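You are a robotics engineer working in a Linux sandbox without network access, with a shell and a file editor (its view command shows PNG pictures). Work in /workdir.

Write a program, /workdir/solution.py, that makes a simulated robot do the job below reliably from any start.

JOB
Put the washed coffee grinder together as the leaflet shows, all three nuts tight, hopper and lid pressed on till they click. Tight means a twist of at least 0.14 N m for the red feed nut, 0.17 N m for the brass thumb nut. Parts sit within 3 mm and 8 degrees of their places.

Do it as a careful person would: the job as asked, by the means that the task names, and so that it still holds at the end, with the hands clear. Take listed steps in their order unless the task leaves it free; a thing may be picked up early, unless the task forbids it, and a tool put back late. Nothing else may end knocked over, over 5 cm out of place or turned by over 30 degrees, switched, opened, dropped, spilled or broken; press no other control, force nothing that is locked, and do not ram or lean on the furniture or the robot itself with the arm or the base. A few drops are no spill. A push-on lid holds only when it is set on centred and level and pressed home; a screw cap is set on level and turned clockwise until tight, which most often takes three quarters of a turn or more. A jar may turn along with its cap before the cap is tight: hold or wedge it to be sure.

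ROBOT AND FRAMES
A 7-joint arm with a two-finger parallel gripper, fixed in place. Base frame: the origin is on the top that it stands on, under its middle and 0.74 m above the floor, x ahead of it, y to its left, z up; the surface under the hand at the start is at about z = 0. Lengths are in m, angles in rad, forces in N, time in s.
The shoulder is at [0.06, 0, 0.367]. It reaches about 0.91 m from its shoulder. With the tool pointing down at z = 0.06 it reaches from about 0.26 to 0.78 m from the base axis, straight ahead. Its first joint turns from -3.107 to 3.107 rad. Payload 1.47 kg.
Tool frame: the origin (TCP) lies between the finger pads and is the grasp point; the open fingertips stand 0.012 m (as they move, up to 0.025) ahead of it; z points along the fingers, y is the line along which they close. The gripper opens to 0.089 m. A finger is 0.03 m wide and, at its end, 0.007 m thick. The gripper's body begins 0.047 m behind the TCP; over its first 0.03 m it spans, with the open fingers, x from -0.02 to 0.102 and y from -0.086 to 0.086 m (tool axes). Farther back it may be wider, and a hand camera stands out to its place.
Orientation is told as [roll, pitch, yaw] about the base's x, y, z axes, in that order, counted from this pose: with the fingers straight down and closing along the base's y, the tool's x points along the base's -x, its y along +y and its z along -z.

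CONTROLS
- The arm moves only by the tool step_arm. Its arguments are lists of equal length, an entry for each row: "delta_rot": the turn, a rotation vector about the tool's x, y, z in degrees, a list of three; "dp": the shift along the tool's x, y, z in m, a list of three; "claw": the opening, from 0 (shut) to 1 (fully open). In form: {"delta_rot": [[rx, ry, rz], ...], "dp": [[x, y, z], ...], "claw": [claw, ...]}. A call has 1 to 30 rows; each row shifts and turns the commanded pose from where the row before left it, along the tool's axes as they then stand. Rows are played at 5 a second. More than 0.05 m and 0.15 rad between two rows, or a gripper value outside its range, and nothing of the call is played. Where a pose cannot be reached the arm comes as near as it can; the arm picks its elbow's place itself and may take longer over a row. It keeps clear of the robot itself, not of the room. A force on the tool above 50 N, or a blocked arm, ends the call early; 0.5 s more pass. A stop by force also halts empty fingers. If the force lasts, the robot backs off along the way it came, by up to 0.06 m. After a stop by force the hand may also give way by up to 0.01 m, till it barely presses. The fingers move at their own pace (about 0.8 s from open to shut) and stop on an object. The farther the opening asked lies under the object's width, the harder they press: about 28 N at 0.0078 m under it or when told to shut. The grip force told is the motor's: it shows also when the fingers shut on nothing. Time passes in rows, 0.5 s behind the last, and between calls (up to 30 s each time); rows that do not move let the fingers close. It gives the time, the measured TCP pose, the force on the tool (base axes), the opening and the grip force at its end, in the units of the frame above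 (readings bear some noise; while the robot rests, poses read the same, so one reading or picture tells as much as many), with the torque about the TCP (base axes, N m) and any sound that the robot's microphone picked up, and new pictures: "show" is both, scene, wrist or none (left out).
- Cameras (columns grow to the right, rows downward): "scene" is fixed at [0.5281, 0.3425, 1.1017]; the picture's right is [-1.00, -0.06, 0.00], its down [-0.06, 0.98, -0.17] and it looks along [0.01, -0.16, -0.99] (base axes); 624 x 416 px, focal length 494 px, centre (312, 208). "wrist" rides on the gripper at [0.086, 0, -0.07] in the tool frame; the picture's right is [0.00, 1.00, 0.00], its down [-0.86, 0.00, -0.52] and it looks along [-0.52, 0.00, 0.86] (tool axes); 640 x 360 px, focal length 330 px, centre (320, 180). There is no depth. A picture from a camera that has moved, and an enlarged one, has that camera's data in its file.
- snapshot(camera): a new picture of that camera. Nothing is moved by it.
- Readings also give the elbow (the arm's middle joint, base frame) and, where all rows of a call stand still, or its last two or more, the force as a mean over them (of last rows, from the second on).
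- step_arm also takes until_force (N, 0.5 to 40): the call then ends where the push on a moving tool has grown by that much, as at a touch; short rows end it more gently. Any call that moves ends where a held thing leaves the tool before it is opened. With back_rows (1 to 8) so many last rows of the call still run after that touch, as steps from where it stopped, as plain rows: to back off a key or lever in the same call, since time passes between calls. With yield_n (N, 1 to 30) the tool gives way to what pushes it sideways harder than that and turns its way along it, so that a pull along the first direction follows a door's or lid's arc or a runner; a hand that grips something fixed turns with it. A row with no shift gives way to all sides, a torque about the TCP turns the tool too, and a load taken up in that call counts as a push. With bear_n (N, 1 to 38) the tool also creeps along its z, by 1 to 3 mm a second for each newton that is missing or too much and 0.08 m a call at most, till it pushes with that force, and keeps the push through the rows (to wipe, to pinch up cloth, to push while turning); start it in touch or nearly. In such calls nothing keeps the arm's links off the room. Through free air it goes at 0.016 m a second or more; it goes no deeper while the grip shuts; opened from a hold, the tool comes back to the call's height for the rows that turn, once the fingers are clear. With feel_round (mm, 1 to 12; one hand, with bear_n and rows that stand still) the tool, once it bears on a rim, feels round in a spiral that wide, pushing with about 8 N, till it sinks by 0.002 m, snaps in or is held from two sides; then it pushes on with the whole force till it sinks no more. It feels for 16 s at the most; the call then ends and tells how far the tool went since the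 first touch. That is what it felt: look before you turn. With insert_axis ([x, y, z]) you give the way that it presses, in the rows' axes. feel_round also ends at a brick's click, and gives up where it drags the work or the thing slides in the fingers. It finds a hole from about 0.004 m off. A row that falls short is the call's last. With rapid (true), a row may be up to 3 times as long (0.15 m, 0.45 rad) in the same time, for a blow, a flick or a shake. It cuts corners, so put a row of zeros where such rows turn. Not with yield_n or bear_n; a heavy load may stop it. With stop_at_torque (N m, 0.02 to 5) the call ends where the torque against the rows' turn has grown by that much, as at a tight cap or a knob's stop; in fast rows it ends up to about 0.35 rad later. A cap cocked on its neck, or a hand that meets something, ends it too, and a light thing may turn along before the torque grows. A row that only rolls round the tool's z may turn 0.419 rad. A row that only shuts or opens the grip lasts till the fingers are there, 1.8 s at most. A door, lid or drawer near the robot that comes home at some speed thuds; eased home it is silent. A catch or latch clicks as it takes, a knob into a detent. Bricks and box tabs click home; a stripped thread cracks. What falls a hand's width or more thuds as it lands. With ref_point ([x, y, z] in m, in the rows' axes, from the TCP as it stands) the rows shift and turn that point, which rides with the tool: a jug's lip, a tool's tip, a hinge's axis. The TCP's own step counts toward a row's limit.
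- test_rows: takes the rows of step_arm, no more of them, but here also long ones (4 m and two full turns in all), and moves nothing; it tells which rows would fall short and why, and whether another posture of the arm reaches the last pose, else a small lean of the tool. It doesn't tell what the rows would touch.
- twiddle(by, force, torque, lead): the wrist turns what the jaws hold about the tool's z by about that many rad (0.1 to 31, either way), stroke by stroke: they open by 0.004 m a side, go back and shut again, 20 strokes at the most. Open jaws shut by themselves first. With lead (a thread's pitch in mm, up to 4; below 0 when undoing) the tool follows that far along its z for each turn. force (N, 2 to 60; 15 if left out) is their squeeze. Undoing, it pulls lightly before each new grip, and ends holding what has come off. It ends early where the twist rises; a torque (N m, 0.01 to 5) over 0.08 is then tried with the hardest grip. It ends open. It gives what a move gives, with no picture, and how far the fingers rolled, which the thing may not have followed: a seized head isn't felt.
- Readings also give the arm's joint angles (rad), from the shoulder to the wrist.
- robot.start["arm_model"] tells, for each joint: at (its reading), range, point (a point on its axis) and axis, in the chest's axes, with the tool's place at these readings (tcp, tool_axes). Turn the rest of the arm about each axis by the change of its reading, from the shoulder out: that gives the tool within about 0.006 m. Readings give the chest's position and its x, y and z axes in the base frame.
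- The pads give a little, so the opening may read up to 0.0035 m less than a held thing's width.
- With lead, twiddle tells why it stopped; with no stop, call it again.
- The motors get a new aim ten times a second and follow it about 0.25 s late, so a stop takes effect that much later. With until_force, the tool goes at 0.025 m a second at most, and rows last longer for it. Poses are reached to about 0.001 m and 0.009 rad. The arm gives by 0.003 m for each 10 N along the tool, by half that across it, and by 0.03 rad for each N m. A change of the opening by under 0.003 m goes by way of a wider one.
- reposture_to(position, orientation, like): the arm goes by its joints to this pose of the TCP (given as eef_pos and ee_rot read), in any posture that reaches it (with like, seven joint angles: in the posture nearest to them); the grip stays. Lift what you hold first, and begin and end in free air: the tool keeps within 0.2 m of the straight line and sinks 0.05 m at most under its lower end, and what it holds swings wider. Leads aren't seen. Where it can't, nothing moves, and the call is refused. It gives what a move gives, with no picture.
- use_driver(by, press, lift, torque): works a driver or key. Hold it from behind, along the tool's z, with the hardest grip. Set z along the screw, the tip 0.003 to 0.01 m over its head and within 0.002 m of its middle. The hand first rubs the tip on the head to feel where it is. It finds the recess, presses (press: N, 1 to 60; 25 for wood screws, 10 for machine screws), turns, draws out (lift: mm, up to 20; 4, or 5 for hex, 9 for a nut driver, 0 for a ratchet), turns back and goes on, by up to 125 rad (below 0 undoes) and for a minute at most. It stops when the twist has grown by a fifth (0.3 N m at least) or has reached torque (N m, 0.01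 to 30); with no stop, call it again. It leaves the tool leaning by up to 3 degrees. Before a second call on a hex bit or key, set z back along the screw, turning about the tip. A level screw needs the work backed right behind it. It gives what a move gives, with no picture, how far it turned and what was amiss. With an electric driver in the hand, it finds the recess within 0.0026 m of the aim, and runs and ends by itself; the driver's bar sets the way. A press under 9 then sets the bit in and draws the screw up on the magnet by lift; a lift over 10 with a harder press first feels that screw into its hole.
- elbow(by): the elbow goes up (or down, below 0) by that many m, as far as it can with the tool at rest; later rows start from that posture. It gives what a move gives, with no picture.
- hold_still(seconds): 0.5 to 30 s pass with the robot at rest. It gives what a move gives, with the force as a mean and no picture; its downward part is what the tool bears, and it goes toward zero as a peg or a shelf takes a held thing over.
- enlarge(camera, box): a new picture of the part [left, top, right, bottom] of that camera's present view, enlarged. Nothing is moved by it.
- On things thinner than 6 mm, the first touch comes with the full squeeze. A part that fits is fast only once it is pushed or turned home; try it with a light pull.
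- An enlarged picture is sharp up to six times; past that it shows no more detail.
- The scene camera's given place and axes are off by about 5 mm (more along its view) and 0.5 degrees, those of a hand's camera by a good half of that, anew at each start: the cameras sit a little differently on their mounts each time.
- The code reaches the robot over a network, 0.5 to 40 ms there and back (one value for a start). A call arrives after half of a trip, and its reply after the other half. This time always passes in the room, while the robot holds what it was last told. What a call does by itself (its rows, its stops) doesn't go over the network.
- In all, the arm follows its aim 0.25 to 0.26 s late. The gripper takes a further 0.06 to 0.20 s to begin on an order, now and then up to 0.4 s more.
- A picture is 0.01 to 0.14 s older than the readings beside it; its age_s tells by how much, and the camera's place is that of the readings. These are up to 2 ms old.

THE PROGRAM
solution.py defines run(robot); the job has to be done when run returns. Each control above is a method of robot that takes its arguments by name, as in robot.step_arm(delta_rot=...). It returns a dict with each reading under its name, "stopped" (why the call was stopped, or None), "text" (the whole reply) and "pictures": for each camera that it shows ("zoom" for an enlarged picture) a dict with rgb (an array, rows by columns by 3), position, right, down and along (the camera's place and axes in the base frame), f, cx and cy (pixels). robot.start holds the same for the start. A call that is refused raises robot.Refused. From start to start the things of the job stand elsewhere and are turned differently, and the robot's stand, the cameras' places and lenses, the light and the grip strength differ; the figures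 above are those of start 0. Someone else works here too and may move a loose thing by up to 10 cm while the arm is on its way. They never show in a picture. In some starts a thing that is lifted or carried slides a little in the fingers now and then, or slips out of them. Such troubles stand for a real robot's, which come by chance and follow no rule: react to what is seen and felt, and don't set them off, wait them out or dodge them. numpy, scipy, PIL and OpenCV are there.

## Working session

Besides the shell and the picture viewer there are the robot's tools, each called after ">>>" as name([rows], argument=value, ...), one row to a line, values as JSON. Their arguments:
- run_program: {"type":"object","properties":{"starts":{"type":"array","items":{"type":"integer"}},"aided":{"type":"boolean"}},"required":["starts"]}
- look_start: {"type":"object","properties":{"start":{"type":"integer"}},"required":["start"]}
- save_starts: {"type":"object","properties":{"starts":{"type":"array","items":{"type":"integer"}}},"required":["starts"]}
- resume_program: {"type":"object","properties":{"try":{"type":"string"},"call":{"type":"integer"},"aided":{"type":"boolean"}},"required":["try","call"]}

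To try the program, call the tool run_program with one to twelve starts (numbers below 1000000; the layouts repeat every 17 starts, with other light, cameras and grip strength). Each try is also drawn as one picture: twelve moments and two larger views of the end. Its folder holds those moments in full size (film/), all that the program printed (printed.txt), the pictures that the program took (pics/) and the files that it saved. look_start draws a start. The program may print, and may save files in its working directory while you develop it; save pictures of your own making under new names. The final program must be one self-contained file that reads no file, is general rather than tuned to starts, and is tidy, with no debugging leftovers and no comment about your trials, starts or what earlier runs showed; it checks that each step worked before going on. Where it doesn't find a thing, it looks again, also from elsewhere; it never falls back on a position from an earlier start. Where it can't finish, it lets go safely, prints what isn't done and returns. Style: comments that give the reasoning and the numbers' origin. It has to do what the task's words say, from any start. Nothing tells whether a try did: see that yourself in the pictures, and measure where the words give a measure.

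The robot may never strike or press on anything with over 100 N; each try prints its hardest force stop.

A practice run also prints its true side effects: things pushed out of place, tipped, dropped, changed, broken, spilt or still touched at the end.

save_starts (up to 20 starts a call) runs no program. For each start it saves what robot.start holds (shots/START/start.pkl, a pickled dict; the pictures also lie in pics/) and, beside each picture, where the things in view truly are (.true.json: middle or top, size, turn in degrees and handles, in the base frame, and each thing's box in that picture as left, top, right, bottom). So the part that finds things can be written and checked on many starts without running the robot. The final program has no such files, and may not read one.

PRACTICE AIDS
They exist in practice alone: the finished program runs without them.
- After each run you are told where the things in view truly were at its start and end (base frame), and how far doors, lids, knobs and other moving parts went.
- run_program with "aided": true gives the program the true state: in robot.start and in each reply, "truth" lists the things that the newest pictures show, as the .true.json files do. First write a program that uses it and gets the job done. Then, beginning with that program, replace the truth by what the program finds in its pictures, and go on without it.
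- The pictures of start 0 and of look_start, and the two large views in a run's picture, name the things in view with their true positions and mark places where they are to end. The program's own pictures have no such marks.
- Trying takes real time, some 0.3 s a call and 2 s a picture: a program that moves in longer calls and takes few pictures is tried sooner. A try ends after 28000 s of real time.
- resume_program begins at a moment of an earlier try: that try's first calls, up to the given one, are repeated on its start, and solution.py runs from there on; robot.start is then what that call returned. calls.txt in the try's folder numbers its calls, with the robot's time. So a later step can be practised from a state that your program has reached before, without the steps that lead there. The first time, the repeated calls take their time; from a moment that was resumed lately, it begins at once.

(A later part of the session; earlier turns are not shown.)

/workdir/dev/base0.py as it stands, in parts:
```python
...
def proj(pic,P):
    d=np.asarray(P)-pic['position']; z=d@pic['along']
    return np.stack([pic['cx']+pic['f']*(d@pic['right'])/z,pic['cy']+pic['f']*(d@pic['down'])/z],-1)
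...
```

View /tmp/a.png

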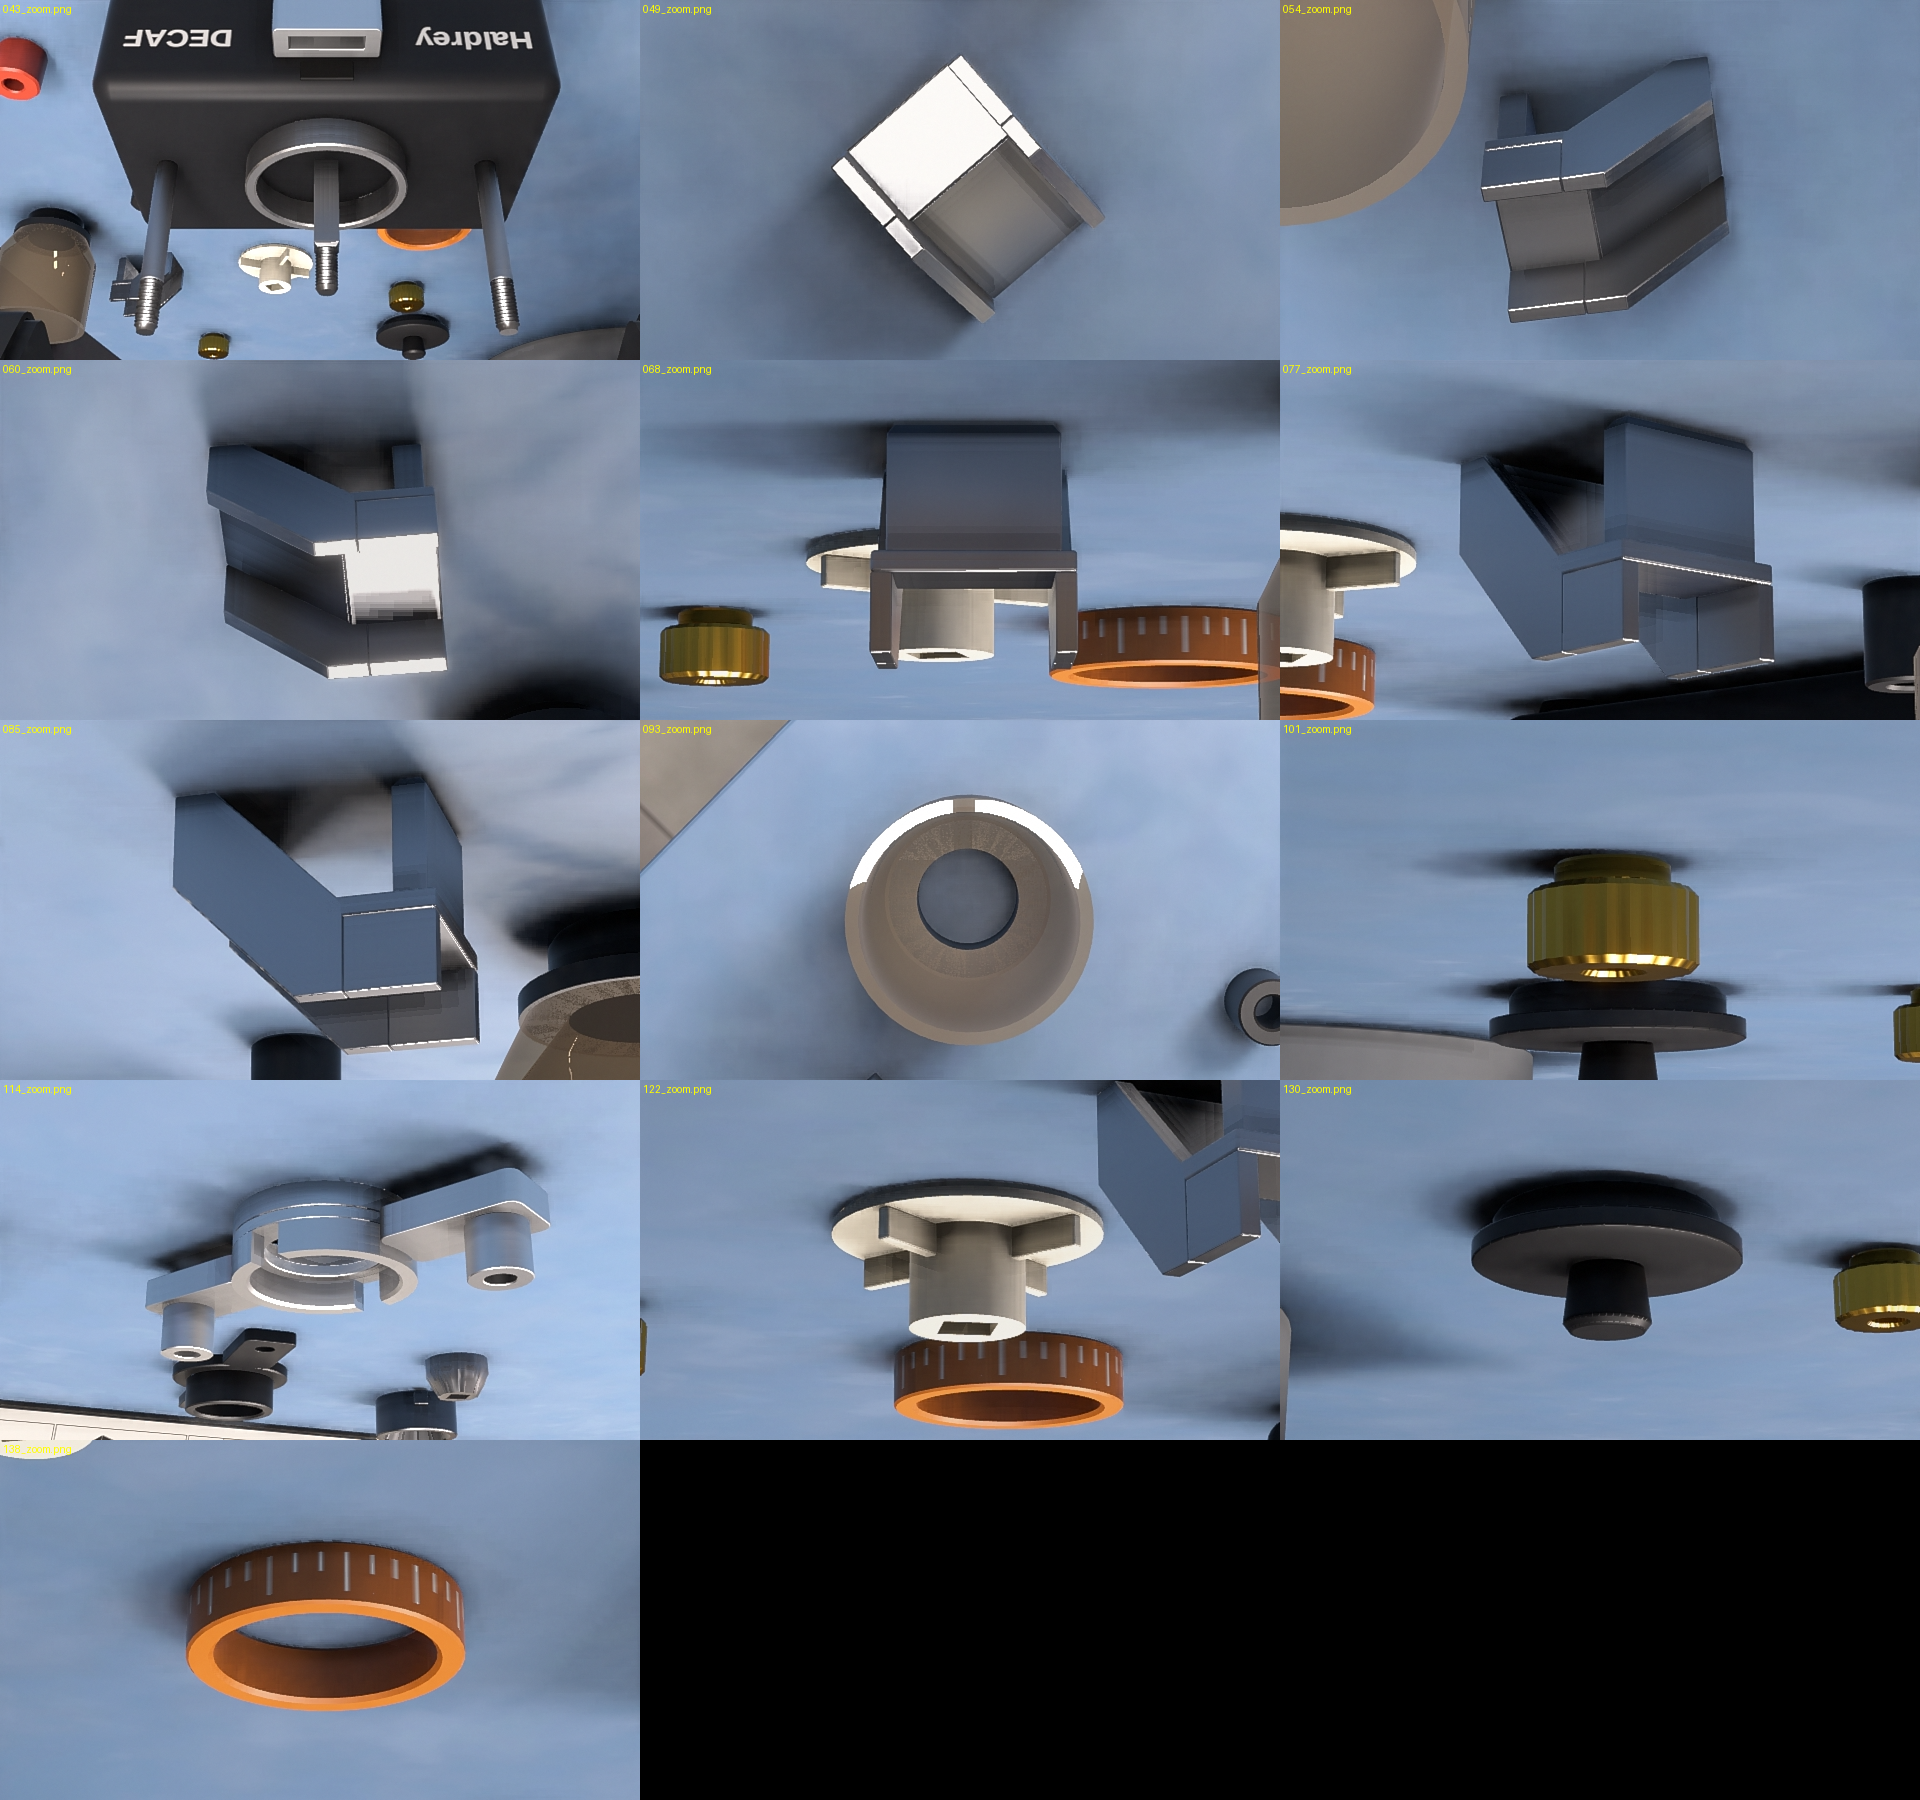

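View /tmp/b.png

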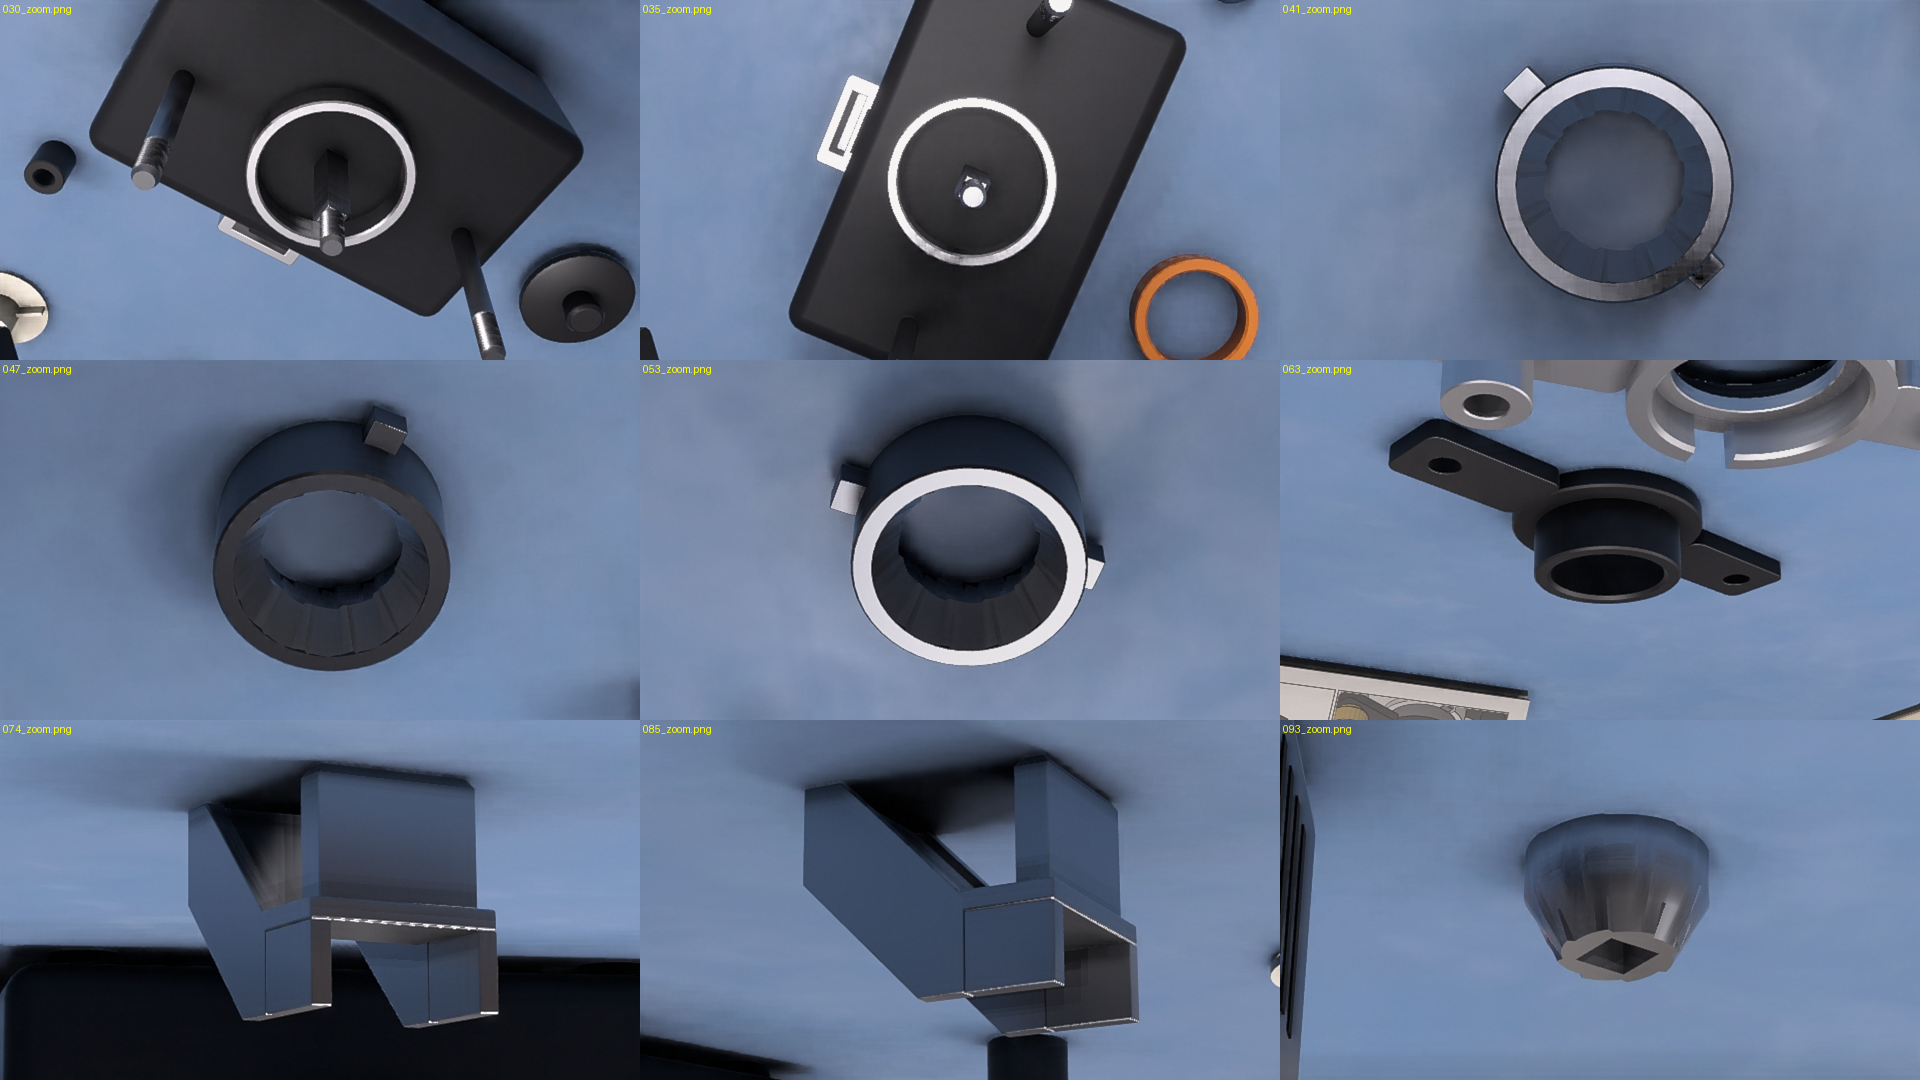

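```bash
cd /workdir; mkdir -p src; cat > src/a_head.py <<'EOF'
"""Assembles the coffee grinder in the order of its leaflet."""
import itertools

import cv2
import numpy as np
from scipy.optimize import linear_sum_assignment
from scipy.spatial.transform import Rotation

MM = 1e-3
UP = np.array([0.0, 0.0, 1.0])
DOWN = np.diag([-1.0, 1.0, -1.0])  # tool axes at roll = pitch = yaw = 0


# ------------------------------------------------------------------ poses

def rot(vector):
    return Rotation.from_rotvec(vector).as_matrix()


def rotvec(matrix):
    return Rotation.from_matrix(matrix[:3, :3]).as_rotvec()


def pose(place=(0, 0, 0), axes=np.eye(3)):
    T = np.eye(4)
    T[:3, :3], T[:3, 3] = axes, place
    return T


def flat(x, y, yaw=0.0, z=0.0):
    """The pose of something that stands upright."""
    return pose((x, y, z), rot(UP * yaw))


def inv(T):
    return pose(-T[:3, :3].T @ T[:3, 3], T[:3, :3].T)


def apply(T, points):
    return np.asarray(points) @ T[:3, :3].T + T[:3, 3]


def shifted(T, by):
    return pose(T[:3, 3] + by, T[:3, :3])


def yaw_of(T):
    return np.arctan2(T[1, 0], T[0, 0])


def wrap(angle, period=2 * np.pi):
    return (angle + period / 2) % period - period / 2


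def norm(v):
    return float(np.linalg.norm(v))

EOF
cat > src/b_shapes.py <<'EOF'

# ----------------------------------------------------------------- shapes

class Outline:
    """A polygon (mm) with a fast test for points well inside it."""
    CELL = 0.1

    def __init__(self, corners):
        self.corners = np.array(corners, float)
        self.mask = None

    def contains(self, u, v, grow):
        if self.mask is None:
            self.origin = self.corners.min(0) - 1
            cells = (self.corners - self.origin) / self.CELL
            mask = np.zeros(cells.max(0).astype(int)[::-1] + 11, np.uint8)
            cv2.fillPoly(mask, [np.round(cells).astype(np.int32)], 1)
            change = cv2.dilate if grow else cv2.erode
            self.mask = change(mask, np.ones((5, 5), np.uint8)).astype(bool)
        h, w = self.mask.shape
        col = np.clip((u - self.origin[0]) / self.CELL + 0.5, 0, w - 1).astype(int)
        row = np.clip((v - self.origin[1]) / self.CELL + 0.5, 0, h - 1).astype(int)
        return self.mask[row, col]


def line(a, b, step):
    """Points along a straight edge, each with the edge's direction."""
    a, b = np.asarray(a, float), np.asarray(b, float)
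    length = norm(b - a)
    n = int(length / step + 0.37)
    along = (np.arange(n) + 0.5) / max(n, 1)
    return np.hstack([a + np.outer(along, b - a),
                      np.tile((b - a) / max(length, 1e-9), (n, 1))])


class Lathe:
    """A profile of (radius, height) points, turned about an upright axis.
    A point with a third entry is a corner too soft to show as an edge."""

    def __init__(self, profile, x=0.0, cut=False):
        self.sharp = [p for p in profile if len(p) == 2 and p[0] > 0]
        self.profile = np.array([p[:2] for p in profile], float)
        self.outline = Outline([(r if r > 0 else -1, z) for r, z in self.profile])
        self.x, self.cut = x, cut

    def contains(self, p):
        return self.outline.contains(np.hypot(p[..., 0] - self.x, p[..., 1]),
                                     p[..., 2], self.cut)

    def edges(self, eye, step):
        found = []
        for r, z in self.sharp:
            n = max(20, int(2 * np.pi * r / step + 0.37))
            a = np.arange(n) * 2 * np.pi / n
            c, s = np.cos(a), np.sin(a)
            found.append(np.c_[r * c + self.x, r * s, np.full(n, z), -s, c, np.zeros(n)])
        # Where the line of sight grazes a wall, the wall shows an edge too.
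        away = np.hypot(eye[0] - self.x, eye[1]) + 1e-9
        bearing = np.arctan2(eye[1], eye[0] - self.x)
        for (r0, z0), (r1, z1) in zip(self.profile, self.profile[1:]):
            if z1 - z0 > 1.5 and r0 > 0 and not self.cut:
                cosine = (r0 + (r1 - r0) / (z1 - z0) * (eye[2] - z0)) / away
                if abs(cosine) < 0.98:
                    for a in bearing + np.array([1, -1]) * np.arccos(cosine):
                        c, s = np.cos(a), np.sin(a)
                        found.append(line((r0 * c + self.x, r0 * s, z0),
                                          (r1 * c + self.x, r1 * s, z1), step))
        return found


class Prism:
    """An outline drawn out from lo to hi: upward, or along x for a (y, z) one."""

    def __init__(self, corners, lo, hi, along_x=False, cut=False):
        self.outline, self.lo, self.hi, self.cut = Outline(corners), lo, hi, cut
        self.order = [1, 2, 0] if along_x else [0, 1, 2]

    def contains(self, p):
        u, v, w = (p[..., i] for i in self.order)
        slack = 0.2 if self.cut else -0.2
        return ((w > self.lo - slack) & (w < self.hi + slack)
                & self.outline.contains(u, v, self.cut))

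    def edges(self, eye, step):
        back, found = np.argsort(self.order), []
        corners = self.outline.corners
        for a, b in zip(corners, np.roll(corners, 1, 0)):
            for p, q in ((np.r_[a, self.lo], np.r_[b, self.lo]),
                         (np.r_[a, self.hi], np.r_[b, self.hi]),
                         (np.r_[a, self.lo], np.r_[a, self.hi])):
                found.append(line(p[back], q[back], step))
        return found


def box(x0, x1, y0, y1, z0, z1, cut=False):
    return Prism([(x0, y0), (x1, y0), (x1, y1), (x0, y1)], z0, z1, cut=cut)


class Shape:
    """Solids and cuts, given in mm; the methods speak metres."""

    def __init__(self, *solids):
        self.solids = solids
        corners = np.vstack([e for s in solids if not s.cut
                             for e in s.edges(np.array([1e3, 0, 0]), 2.0)])[:, :3]
        self.lo, self.hi = corners.min(0) - 1, corners.max(0) + 1
        self.height = corners[:, 2].max() * MM
        self.radius = np.hypot(corners[:, 0], corners[:, 1]).max() * MM
        self.points = corners * MM

    def contains(self, p):
        inside = np.zeros(p.shape[:-1], bool)
        for s in self.solids:
            inside = inside & ~s.contains(p) if s.cut else inside | s.contains(p)
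        return inside

    def hides(self, points, eye):
        """Which of the points have the shape between them and the eye."""
        p, ray = points / MM, eye / MM - points / MM
        ray /= np.linalg.norm(ray, axis=1, keepdims=True)
        safe = np.where(np.abs(ray) < 1e-9, 1e-9, ray)
        t0, t1 = (self.lo - p) / safe, (self.hi - p) / safe
        near = np.maximum(np.minimum(t0, t1).max(1), 0.4)
        far = np.maximum(t0, t1).min(1)
        hidden, meets = np.zeros(len(p), bool), far > near
        if meets.any():
            t = near[meets, None] + (far - near)[meets, None] * np.linspace(0, 1, 36) ** 1.5
            hidden[meets] = self.contains(p[meets, None] + t[..., None] * ray[meets, None]).any(1)
        return hidden

    def edges(self, eye, step):
        """Points and directions of the edges that show from the eye."""
        e = np.vstack([e for s in self.solids for e in s.edges(eye / MM, step / MM)])
        # A true edge has the solid right beside it, which a cut's need not.
        around = 0.7 * np.array(list(itertools.product((-1, 1), repeat=3)))
        e = e[self.contains(e[:, None, :3] + around).any(1)]
        e = e[~self.hides(e[:, :3] * MM, eye)]
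        return e[:, :3] * MM, e[:, 3:]

EOF
cat > dev/shapefit.py <<'EOF'
import sys,pickle,json,glob
exec(open('/workdir/src/a_head.py').read()); exec(open('/workdir/src/b_shapes.py').read())
np.set_printoptions(precision=3,suppress=True,linewidth=200)
from PIL import Image
def campose(pic):
    A=np.array([pic['right'],pic['down'],pic['along']]).T
    u,_,vt=np.linalg.svd(A); return pose(pic['position'],u@vt)
def prep(pic):
    g=np.sqrt(pic['rgb'].astype(np.float32)+4)*16
    return cv2.GaussianBlur(g,(0,0),0.7)
def proj(pic,C,P,fs=1):
    q=apply(inv(C),P); return q[:,:2]/q[:,2:]*pic['f']*fs+[pic['cx']-.5,pic['cy']-.5]
def match(img,uv,nrm,reach):
    t=np.arange(-reach-1,reach+1.01,0.5)
    tan=nrm[:,::-1]*[1,-1]
    prof=0
    for s in (-1.5,0,1.5):
        xy=(uv[:,None]+s*tan[:,None]+t[None,:,None]*nrm[:,None]).astype(np.float32)
        prof=prof+cv2.remap(img,xy[...,0],xy[...,1],cv2.INTER_LINEAR,borderMode=cv2.BORDER_REPLICATE)/3
    g=np.linalg.norm(prof[:,2:]-prof[:,:-2],axis=2)
    tt=t[1:-1]
    peak=(g[:,1:-1]>=g[:,:-2])&(g[:,1:-1]>g[:,2:])
    sc=np.where(peak,np.minimum(g[:,1:-1],30)*np.exp(-.5*(tt[1:-1]/reach*1.5)**2),0)
    k=sc.argmax(1)+1; i=np.arange(len(uv))
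    a,b,c=g[i,k-1],g[i,k],g[i,k+1]
    off=tt[k]+0.25*(a-c)/np.minimum(a-2*b+c,-1e-6)
    return off,np.where(sc.max(1)>0,b,0)
def raw_edges(solids,eye,step):
    return np.vstack([e for s in solids for e in s.edges(eye/MM,step/MM)])
def vis(shape,e,eye):
    around = 0.7 * np.array(list(itertools.product((-1, 1), repeat=3)))
    return shape.contains(e[:, None, :3] + around).any(1)&~shape.hides(e[:,:3]*MM,eye)
def mountT(m): return pose(np.array(m[:3])*MM,rot(np.array(m[3:6])*1e-3))
def fit(build,par,free,obs,poses,mounts,free_mount=(),reaches=(8,5,3,2,2),step=1.0*MM,free_pose=True,fs=None,verbose=True):
    """obs: list of (pic,posekey,mountkey); poses: key->[x,y,yawdeg,(z)] mm; mounts key->7 (dx,dy,dz mm, mrad, f permille)"""
    names=[('p',k,0) for k in free]+[('o',k,i) for k in sorted({o[1] for o in obs}) for i in range(len(poses[k])) if free_pose]+[('m',k,i) for k in free_mount for i in range(7 if fs else 6)]
    def get(n): return par[n[1]] if n[0]=='p' else (poses if n[0]=='o' else mounts)[n[1]][n[2]]
    def put(n,v):
        if n[0]=='p': par[n[1]]=v
        else: (poses if n[0]=='o' else mounts)[n[1]][n[2]]=v
    def TT(o):
        p=poses[o[1]]; return flat(p[0]*MM,p[1]*MM,np.radians(p[2]),p[3]*MM if len(p)>3 else 0),campose(o[0])@mountT(mounts[o[2]])
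    imgs=[prep(o[0]) for o in obs]
    for reach in reaches:
        solids=build(par); shape=Shape(*solids); data=[]
        for o,img in zip(obs,imgs):
            T,C=TT(o); eye=apply(inv(T),C[:3,3]); e=raw_edges(solids,eye,step); v=vis(shape,e,eye)
            f=1+mounts[o[2]][6]*1e-3
            P=apply(T,e[:,:3]*MM); uv=proj(o[0],C,P,f); d=proj(o[0],C,P+e[:,3:]@T[:3,:3].T*1e-4,f)-uv
            d/=np.linalg.norm(d,axis=1,keepdims=True)+1e-12; n=d[:,::-1]*[1,-1]
            h,w=img.shape[:2]; v&=(uv[:,0]>3)&(uv[:,1]>3)&(uv[:,0]<w-4)&(uv[:,1]<h-4)
            idx=np.flatnonzero(v); off,g=match(img,uv[idx],n[idx],reach)
            ok=g>4; data.append((eye,idx[ok],uv[idx][ok]+off[ok,None]*n[idx][ok],n[idx][ok],np.minimum(g[ok],20)/20,len(e)))
        def res():
            solids=build(par); out=[]
            for o,(eye,idx,tgt,n,w,ne) in zip(obs,data):
                T,C=TT(o); e=raw_edges(solids,eye,step)
                if len(e)!=ne: return None
                out.append(((proj(o[0],C,apply(T,e[idx,:3]*MM),1+mounts[o[2]][6]*1e-3)-tgt)*n).sum(1))
            return np.concatenate(out)
        r=res(); J=[]
        for nme in names:
            v=get(nme); put(nme,v+1e-4); r2=res(); put(nme,v); J.append((r2-r)/1e-4 if r2 is not None else r*0)
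        J=np.array(J).T; w0=np.concatenate([d[4] for d in data]); dx=np.zeros(len(names))
        for it in range(8):
            rr=r+J@dx; w=w0/(1+(rr/max(0.4,reach/4))**2)**2
            H=J.T@(J*w[:,None])+np.eye(len(names))*0.02
            dx=-np.linalg.solve(H,J.T@(w*r))
        for nme,d in zip(names,dx): put(nme,get(nme)+d)
    rr=r+J@dx
    if verbose:
        sd=np.sqrt(np.diag(np.linalg.inv(H)))*0.5
        k=0; med=[]
        for d in data: med.append(np.median(np.abs(rr[k:k+len(d[1])]))); k+=len(d[1])
        print('median px',np.array(med))
        print(' '.join('%s=%.2f(%.2f)'%(n[1] if n[0]=='p' else '%s%s.%d'%n,get(n),s) for n,s in zip(names,sd)))
    ims=[]
    solids=build(par); shape=Shape(*solids)
    for o in obs:
        T,C=TT(o); P,_=shape.edges(apply(inv(T),C[:3,3]),step)
        im=cv2.resize(o[0]['rgb'],None,fx=1.5,fy=1.5,interpolation=cv2.INTER_CUBIC)
        im=(255*(im/255.)**0.7).astype(np.uint8)
        for u in (proj(o[0],C,apply(T,P),1+mounts[o[2]][6]*1e-3)+.5)*1.5-.5:
            if abs(u).max()<5000: cv2.circle(im,(int(u[0]*16),int(u[1]*16)),14,(0,255,0),-1,cv2.LINE_AA,4)
        ims.append(im)
    return ims
def show(ims,out='/tmp/a.png',cols=2,crop=None):
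    if crop: ims=[i[:,crop:-crop] for i in ims]
    while len(ims)%cols: ims=ims+[ims[0]*0]
    Image.fromarray(np.vstack([np.hstack(ims[i:i+cols]) for i in range(0,len(ims),cols)])).save(out)
D={0:pickle.load(open('/workdir/runs/004_start0/shots.pkl','rb')),15:pickle.load(open('/workdir/runs/005_start15/shots.pkl','rb')),6:pickle.load(open('/workdir/runs/005_start6/shots.pkl','rb'))}
def truth(s):
    T={}
    for t in json.load(open(f'/workdir/shots/{s}/pics/000_scene.true.json'))['things']:
        n=t['name'].replace(' ','_'); T[n if n not in T else n+'2']=t
    return T
EOF
cat > dev/fit_base.py <<'EOF'
exec(open('/workdir/dev/shapefit.py').read())
def build(p):
    g=type('G',(),p)
    def stud(x,r,top,rt): return Lathe([(0,70,0),(r,70,0),(r,top-g.ch,0),(rt,top),(0,top)],x)
    return [Lathe([(g.ri,70,0),(g.ro+.4,70,0),(g.ro+.4,g.rz-.4,0),(g.ro,g.rz),(g.ri,g.rz)]),
        stud(g.sx,g.sr,g.sz,g.st),stud(-g.sx,g.sr,g.sz,g.st),
        Lathe([(0,g.qz,0),(g.cr,g.qz,0),(g.cr,g.cz-g.ch,0),(g.ct,g.cz),(0,g.cz)]),box(-g.q,g.q,-g.q,g.q,70,g.qz),
        box(-g.px,g.px,-g.py,-48,g.pb,g.pz),box(-g.hx,g.hx,-g.h1,-g.h0,g.pb+2,g.pz,cut=True),
        Prism([(-g.bx,-g.by),(g.bx,-g.by),(g.bx,g.by),(-g.bx,g.by)],0,g.bz)]
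par=dict(ri=26.8,ro=29.6,rz=80,sx=61,sr=3.8,sz=136,st=3,ch=1.5,cr=3.8,cz=126,ct=3,q=4.5,qz=108,px=18.5,py=63,pb=25,pz=48,hx=13,h0=54,h1=59,bx=79,by=49,bz=68)
poses={};obs=[];mounts={s:[0.]*7 for s in D}
for s in D:
    t=truth(s)['grinder_base']; y=np.radians(t['yaw'])
    poses[s]=[t['centre'][0]*1e3-6.5*np.sin(y),t['centre'][1]*1e3+6.5*np.cos(y),t['yaw']]
    obs+=[(d['z'],s,s) for d in D[s] if d['name']=='base']
print(poses)
ims=fit(build,par,[],obs,poses,mounts,list(D),reaches=(20,14,10),step=1.5*MM)
ims=fit(build,par,['ri','ro','rz','sx','cz','px','py','pz'],obs,poses,mounts,list(D),reaches=(10,8,6,4),step=1.5*MM)
ims=fit(build,par,[k for k in par if k not in('ch','sz')],obs,poses,mounts,list(D),reaches=(6,4,3,2,2),step=1.5*MM)
show(ims[:6])
pickle.dump((par,poses,mounts),open('/tmp/base.pkl','wb'))
EOF
time python3 dev/fit_base.py
```

```text
{0: [np.float64(364.5009899814835), np.float64(75.88655935815765), 91.0], 15: [np.float64(448.45984627240233), np.float64(-230.54864130835475), 33.0], 6: [np.float64(140.50395962437588), np.float64(-395.7731532714337), 88.0]}
median px [2.283 2.013 3.499 2.286 1.509 1.209 2.051 2.072 2.405 1.557 2.405 2.099 0.97  2.672 2.864 2.893 1.917 2.915 2.837]
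o0.0=365.29(0.01) o0.1=75.13(0.01) o0.2=90.14(0.03) o6.0=140.23(0.01) o6.1=-395.20(0.01) o6.2=83.79(0.06) o15.0=447.89(0.01) o15.1=-230.92(0.01) o15.2=32.13(0.03) m0.0=2.48(0.08) m0.1=-1.74(0.06) m0.2=1.09(0.02) m0.3=-8.10(0.20) m0.4=-7.46(0.31) m0.5=8.12(0.40) m15.0=0.21(0.09) m15.1=8.54(0.05) m15.2=-7.17(0.02) m15.3=29.30(0.18) m15.4=-5.95(0.32) m15.5=6.32(0.46) m6.0=18.22(0.15) m6.1=1.66(0.06) m6.2=2.88(0.03) m6.3=3.87(0.21) m6.4=-71.28(0.56) m6.5=59.77(0.99)
median px [0.815 0.851 0.975 0.831 1.129 0.702 1.425 1.141 1.283 1.187 1.08  1.301 0.729 1.33  1.183 1.304 1.457 1.152 1.397]
ri=26.98(0.01) ro=30.04(0.01) rz=80.87(0.02) sx=61.30(0.01) cz=125.79(0.05) px=18.18(0.02) py=61.94(0.02) pz=48.77(0.04) o0.0=365.11(0.01) o0.1=75.16(0.01) o0.2=89.93(0.03) o6.0=140.36(0.01) o6.1=-395.10(0.01) o6.2=82.13(0.08) o15.0=447.74(0.01) o15.1=-230.72(0.01) o15.2=32.13(0.04) m0.0=1.93(0.10) m0.1=0.08(0.08) m0.2=1.36(0.03) m0.3=-2.97(0.26) m0.4=-5.43(0.37) m0.5=9.79(0.47) m15.0=0.62(0.11) m15.1=8.56(0.07) m15.2=-7.21(0.03) m15.3=29.19(0.25) m15.4=-7.26(0.41) m15.5=5.33(0.58) m6.0=19.81(0.18) m6.1=2.89(0.08) m6.2=3.90(0.04) m6.3=6.33(0.29) m6.4=-78.36(0.66) m6.5=86.51(1.20)
median px [0.592 0.431 0.77  0.376 0.666 0.333 0.831 0.705 0.838 0.669 0.576 0.594 0.572 0.84  0.92  0.905 0.819 0.884 0.756]
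ri=27.80(0.03) ro=30.97(0.03) rz=80.30(0.02) sx=63.27(0.06) sr=4.08(0.01) st=2.94(0.03) cr=4.24(0.02) cz=126.14(0.07) ct=3.67(0.03) q=4.35(0.01) qz=106.92(0.08) px=18.47(0.04) py=63.75(0.06) pb=21.71(0.25) pz=46.86(0.06) hx=13.18(0.03) h0=55.05(0.05) h1=60.95(0.06) bx=81.60(0.07) by=50.77(0.05) bz=66.15(0.04) o0.0=364.98(0.01) o0.1=74.98(0.01) o0.2=90.37(0.04) o6.0=140.12(0.01) o6.1=-395.08(0.02) o6.2=83.34(0.09) o15.0=447.72(0.01) o15.1=-230.58(0.01) o15.2=32.69(0.04) m0.0=0.67(0.13) m0.1=0.06(0.10) m0.2=-6.37(0.24) m0.3=-1.22(0.32) m0.4=-0.55(0.45) m0.5=4.52(0.56) m15.0=0.12(0.13) m15.1=5.88(0.10) m15.2=-15.03(0.24) m15.3=21.60(0.35) m15.4=-5.04(0.47) m15.5=-2.03(0.68) m6.0=16.77(0.21) m6.1=3.62(0.11) m6.2=-3.38(0.23) m6.3=10.65(0.38) m6.4=-66.35(0.78) m6.5=71.28(1.39)
real	0m51.800s
user	0m52.632s
sys	0m0.685s
```

View /tmp/a.png

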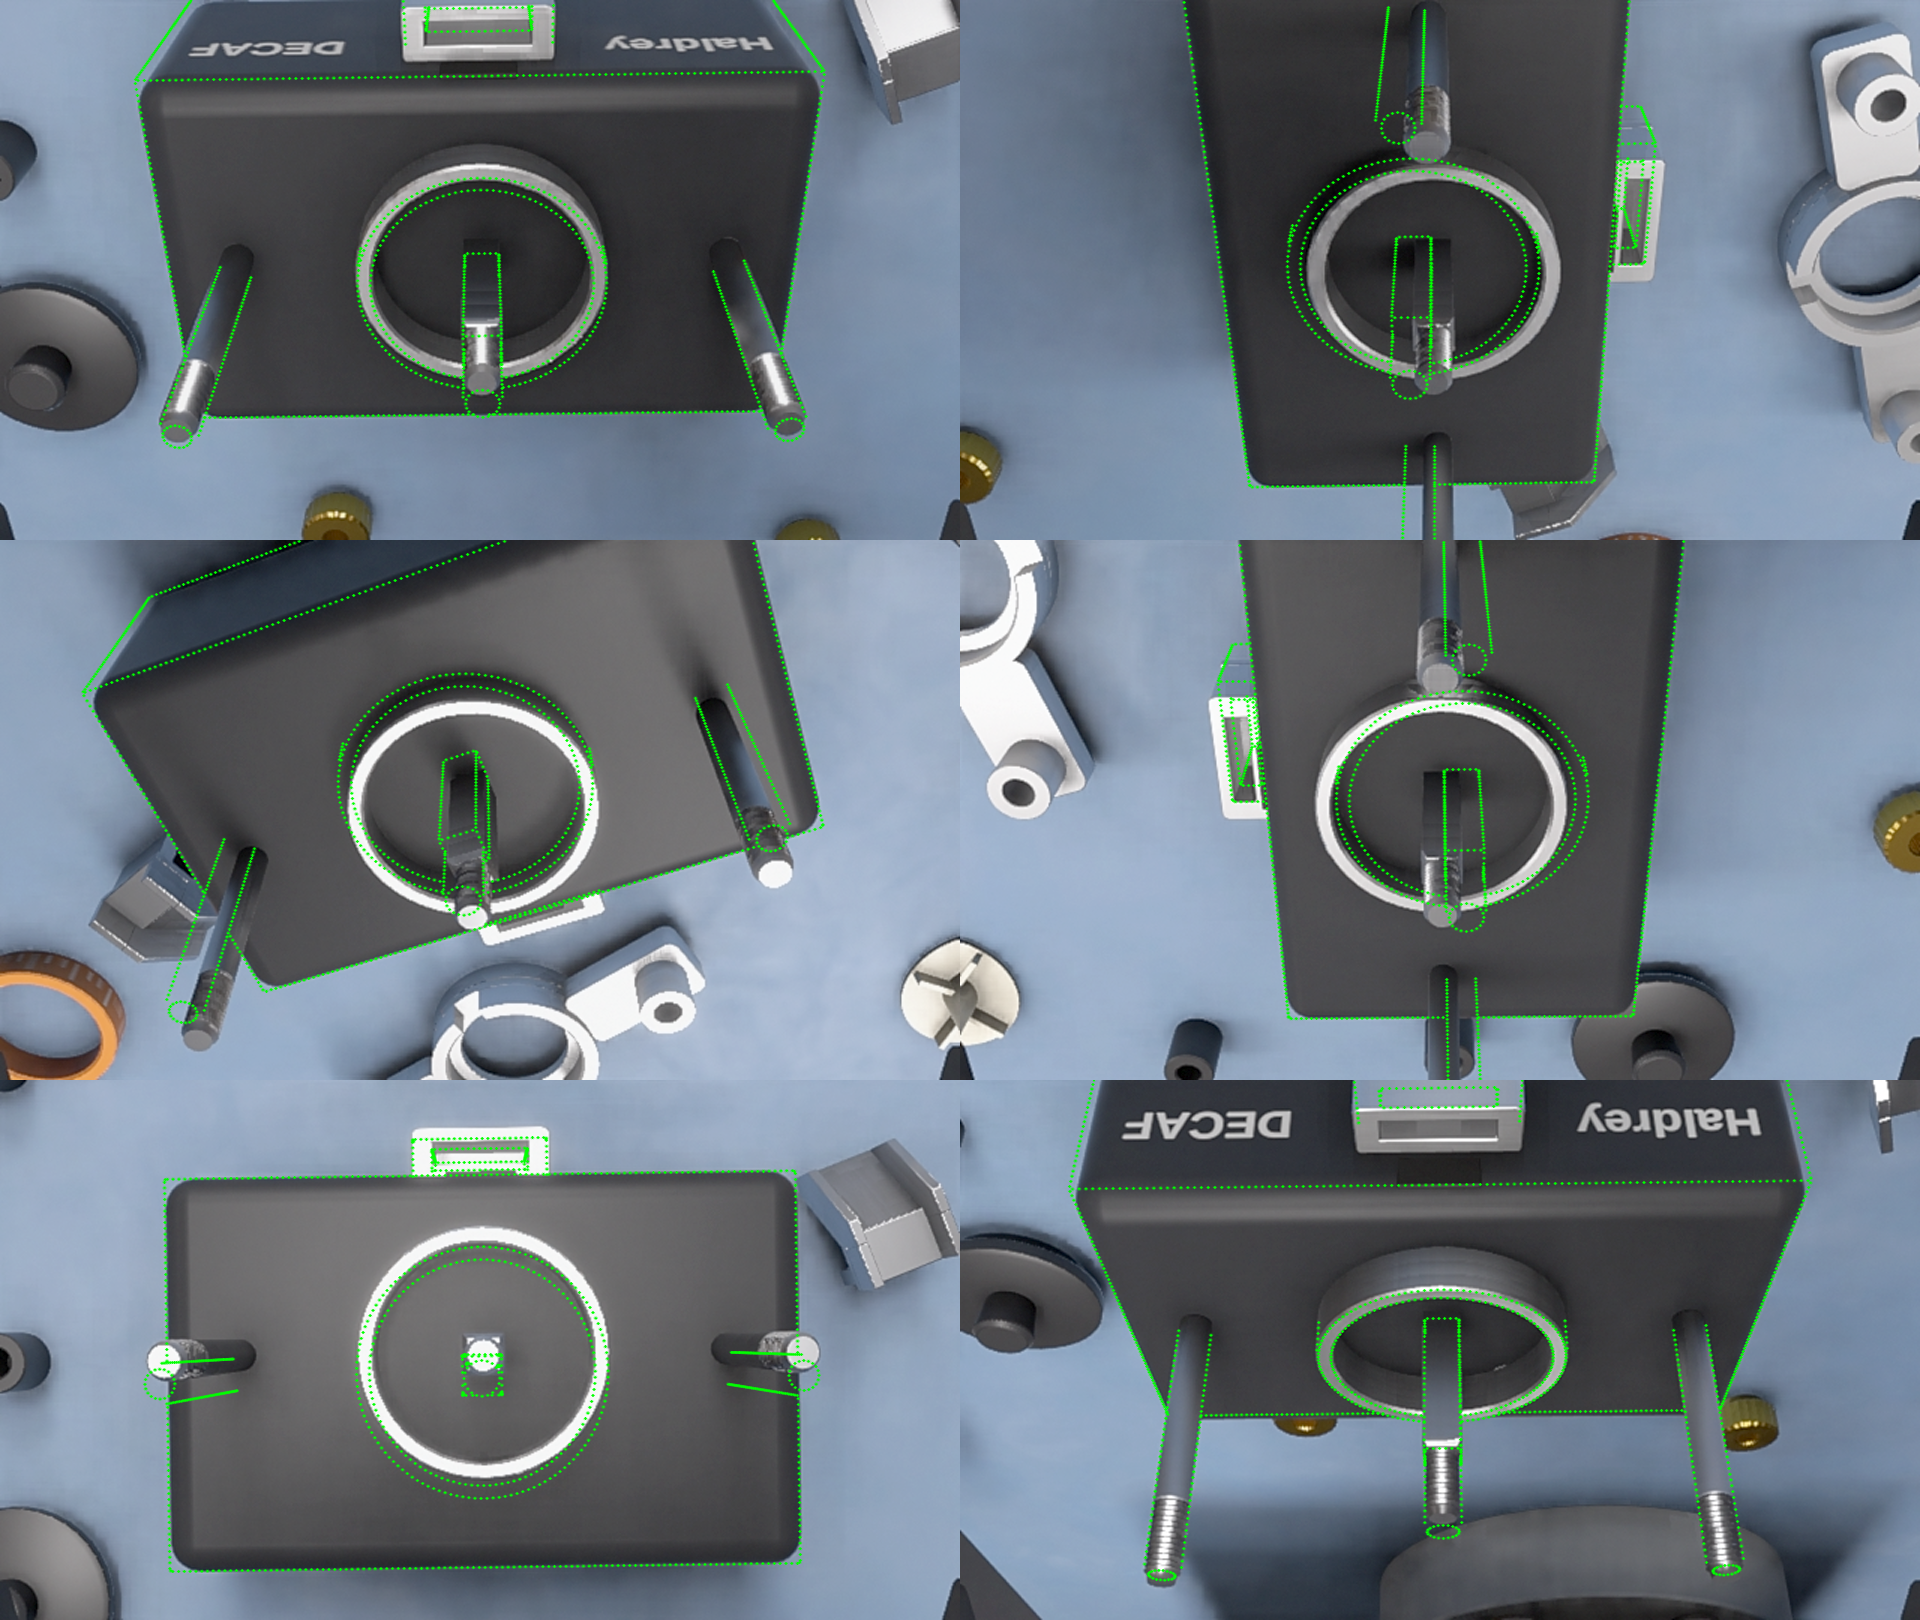

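```bash
cd /workdir; export OMP_NUM_THREADS=1; python3 - <<'EOF'
s=open('dev/fit_base.py').read()
s=s.replace("Prism([(-g.bx,-g.by),(g.bx,-g.by),(g.bx,g.by),(-g.bx,g.by)],0,g.bz)","Prism([(-g.bx,-g.by),(g.bx,-g.by),(g.bx,g.by2),(-g.bx,g.by2)],0,g.bz)")
s=s.replace("-g.py,-48","-g.py,-44").replace("py=63","py=58").replace("h0=54,h1=59","h0=49,h1=54.5").replace("by=49,bz=68","by=44.5,by2=54.5,bz=66.5").replace("cz=126","cz=124").replace("pz=48","pz=50").replace("rz=80","rz=79").replace("70","68")
s=s.replace("6.5*np","1.5*np")
s=s.replace("reaches=(20,14,10)","reaches=(14,10,8)")
s=s.replace("'py','pz']","'py','pz','by','by2','bz']")
open('dev/fit_base.py','w').write(s)
EOF
time python3 dev/fit_base.py
```

```text
{0: [np.float64(369.5002284572654), np.float64(75.97382139034407), 91.0], 15: [np.float64(451.1830414474775), np.float64(-234.74199414808186), 33.0], 6: [np.float64(145.50091375947136), np.float64(-395.94765075494627), 88.0]}
median px [1.615 1.127 1.645 0.892 1.889 1.19  1.131 1.091 1.835 1.919 0.705 1.319 1.38  1.229 1.305 1.319 1.228 1.905 0.892]
o0.0=370.28(0.01) o0.1=75.01(0.01) o0.2=90.53(0.03) o6.0=144.81(0.00) o6.1=-395.71(0.01) o6.2=88.49(0.06) o15.0=450.52(0.01) o15.1=-235.07(0.00) o15.2=32.41(0.03) m0.0=0.34(0.08) m0.1=-2.01(0.05) m0.2=-0.89(0.02) m0.3=-5.07(0.19) m0.4=0.53(0.30) m0.5=0.89(0.44) m15.0=-1.21(0.08) m15.1=-0.90(0.05) m15.2=-9.36(0.02) m15.3=2.93(0.17) m15.4=-1.32(0.28) m15.5=5.87(0.45) m6.0=-2.84(0.14) m6.1=-2.04(0.05) m6.2=3.80(0.03) m6.3=-5.82(0.18) m6.4=2.80(0.50) m6.5=-1.05(0.89)
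median px [0.502 0.55  0.415 0.381 0.652 0.426 0.844 0.596 0.367 0.725 0.302 0.413 0.484 0.504 0.458 0.52  0.539 0.601 0.234]
ri=26.30(0.01) ro=29.51(0.01) rz=83.20(0.02) sx=59.75(0.01) cz=123.85(0.03) px=17.71(0.01) py=57.65(0.01) pz=57.06(0.02) by=44.37(0.01) by2=53.96(0.01) bz=66.45(0.02) o0.0=370.06(0.01) o0.1=75.08(0.01) o0.2=90.33(0.03) o6.0=144.64(0.00) o6.1=-395.53(0.01) o6.2=87.73(0.06) o15.0=450.53(0.00) o15.1=-235.05(0.01) o15.2=32.90(0.03) m0.0=0.88(0.08) m0.1=-0.51(0.05) m0.2=2.66(0.03) m0.3=-3.01(0.20) m0.4=-1.55(0.30) m0.5=5.07(0.42) m15.0=-2.26(0.08) m15.1=1.22(0.06) m15.2=-6.25(0.03) m15.3=8.14(0.20) m15.4=2.39(0.30) m15.5=-1.03(0.44) m6.0=-0.94(0.13) m6.1=2.20(0.06) m6.2=5.76(0.04) m6.3=6.40(0.23) m6.4=-4.71(0.48) m6.5=9.09(0.85)
median px [0.327 0.409 0.288 0.318 0.607 0.347 0.478 0.442 0.229 0.504 0.294 0.243 0.444 0.376 0.385 0.525 0.418 0.341 0.195]
ri=26.07(0.01) ro=29.12(0.01) rz=83.36(0.02) sx=59.13(0.02) sr=3.86(0.00) st=3.77(0.02) cr=3.80(0.01) cz=123.28(0.03) ct=2.98(0.01) q=4.40(0.01) qz=108.29(0.05) px=17.52(0.01) py=57.05(0.02) pb=37.02(0.09) pz=57.48(0.03) hx=12.40(0.02) h0=47.75(0.02) h1=53.82(0.02) bx=78.03(0.03) by=43.82(0.02) by2=53.27(0.02) bz=66.84(0.03) o0.0=370.06(0.01) o0.1=75.09(0.01) o0.2=90.48(0.04) o6.0=144.68(0.01) o6.1=-395.49(0.01) o6.2=87.68(0.06) o15.0=450.54(0.01) o15.1=-235.06(0.01) o15.2=33.08(0.04) m0.0=0.41(0.10) m0.1=-0.79(0.06) m0.2=5.61(0.10) m0.3=-4.17(0.22) m0.4=0.25(0.39) m0.5=3.14(0.54) m15.0=-2.46(0.09) m15.1=0.29(0.06) m15.2=-3.06(0.10) m15.3=4.84(0.23) m15.4=3.13(0.34) m15.5=-3.60(0.54) m6.0=-0.42(0.14) m6.1=1.60(0.07) m6.2=8.57(0.10) m6.3=4.14(0.25) m6.4=-6.68(0.52) m6.5=9.55(0.94)
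real	1m15.429s
user	1m14.064s
sys	0m0.655s
```

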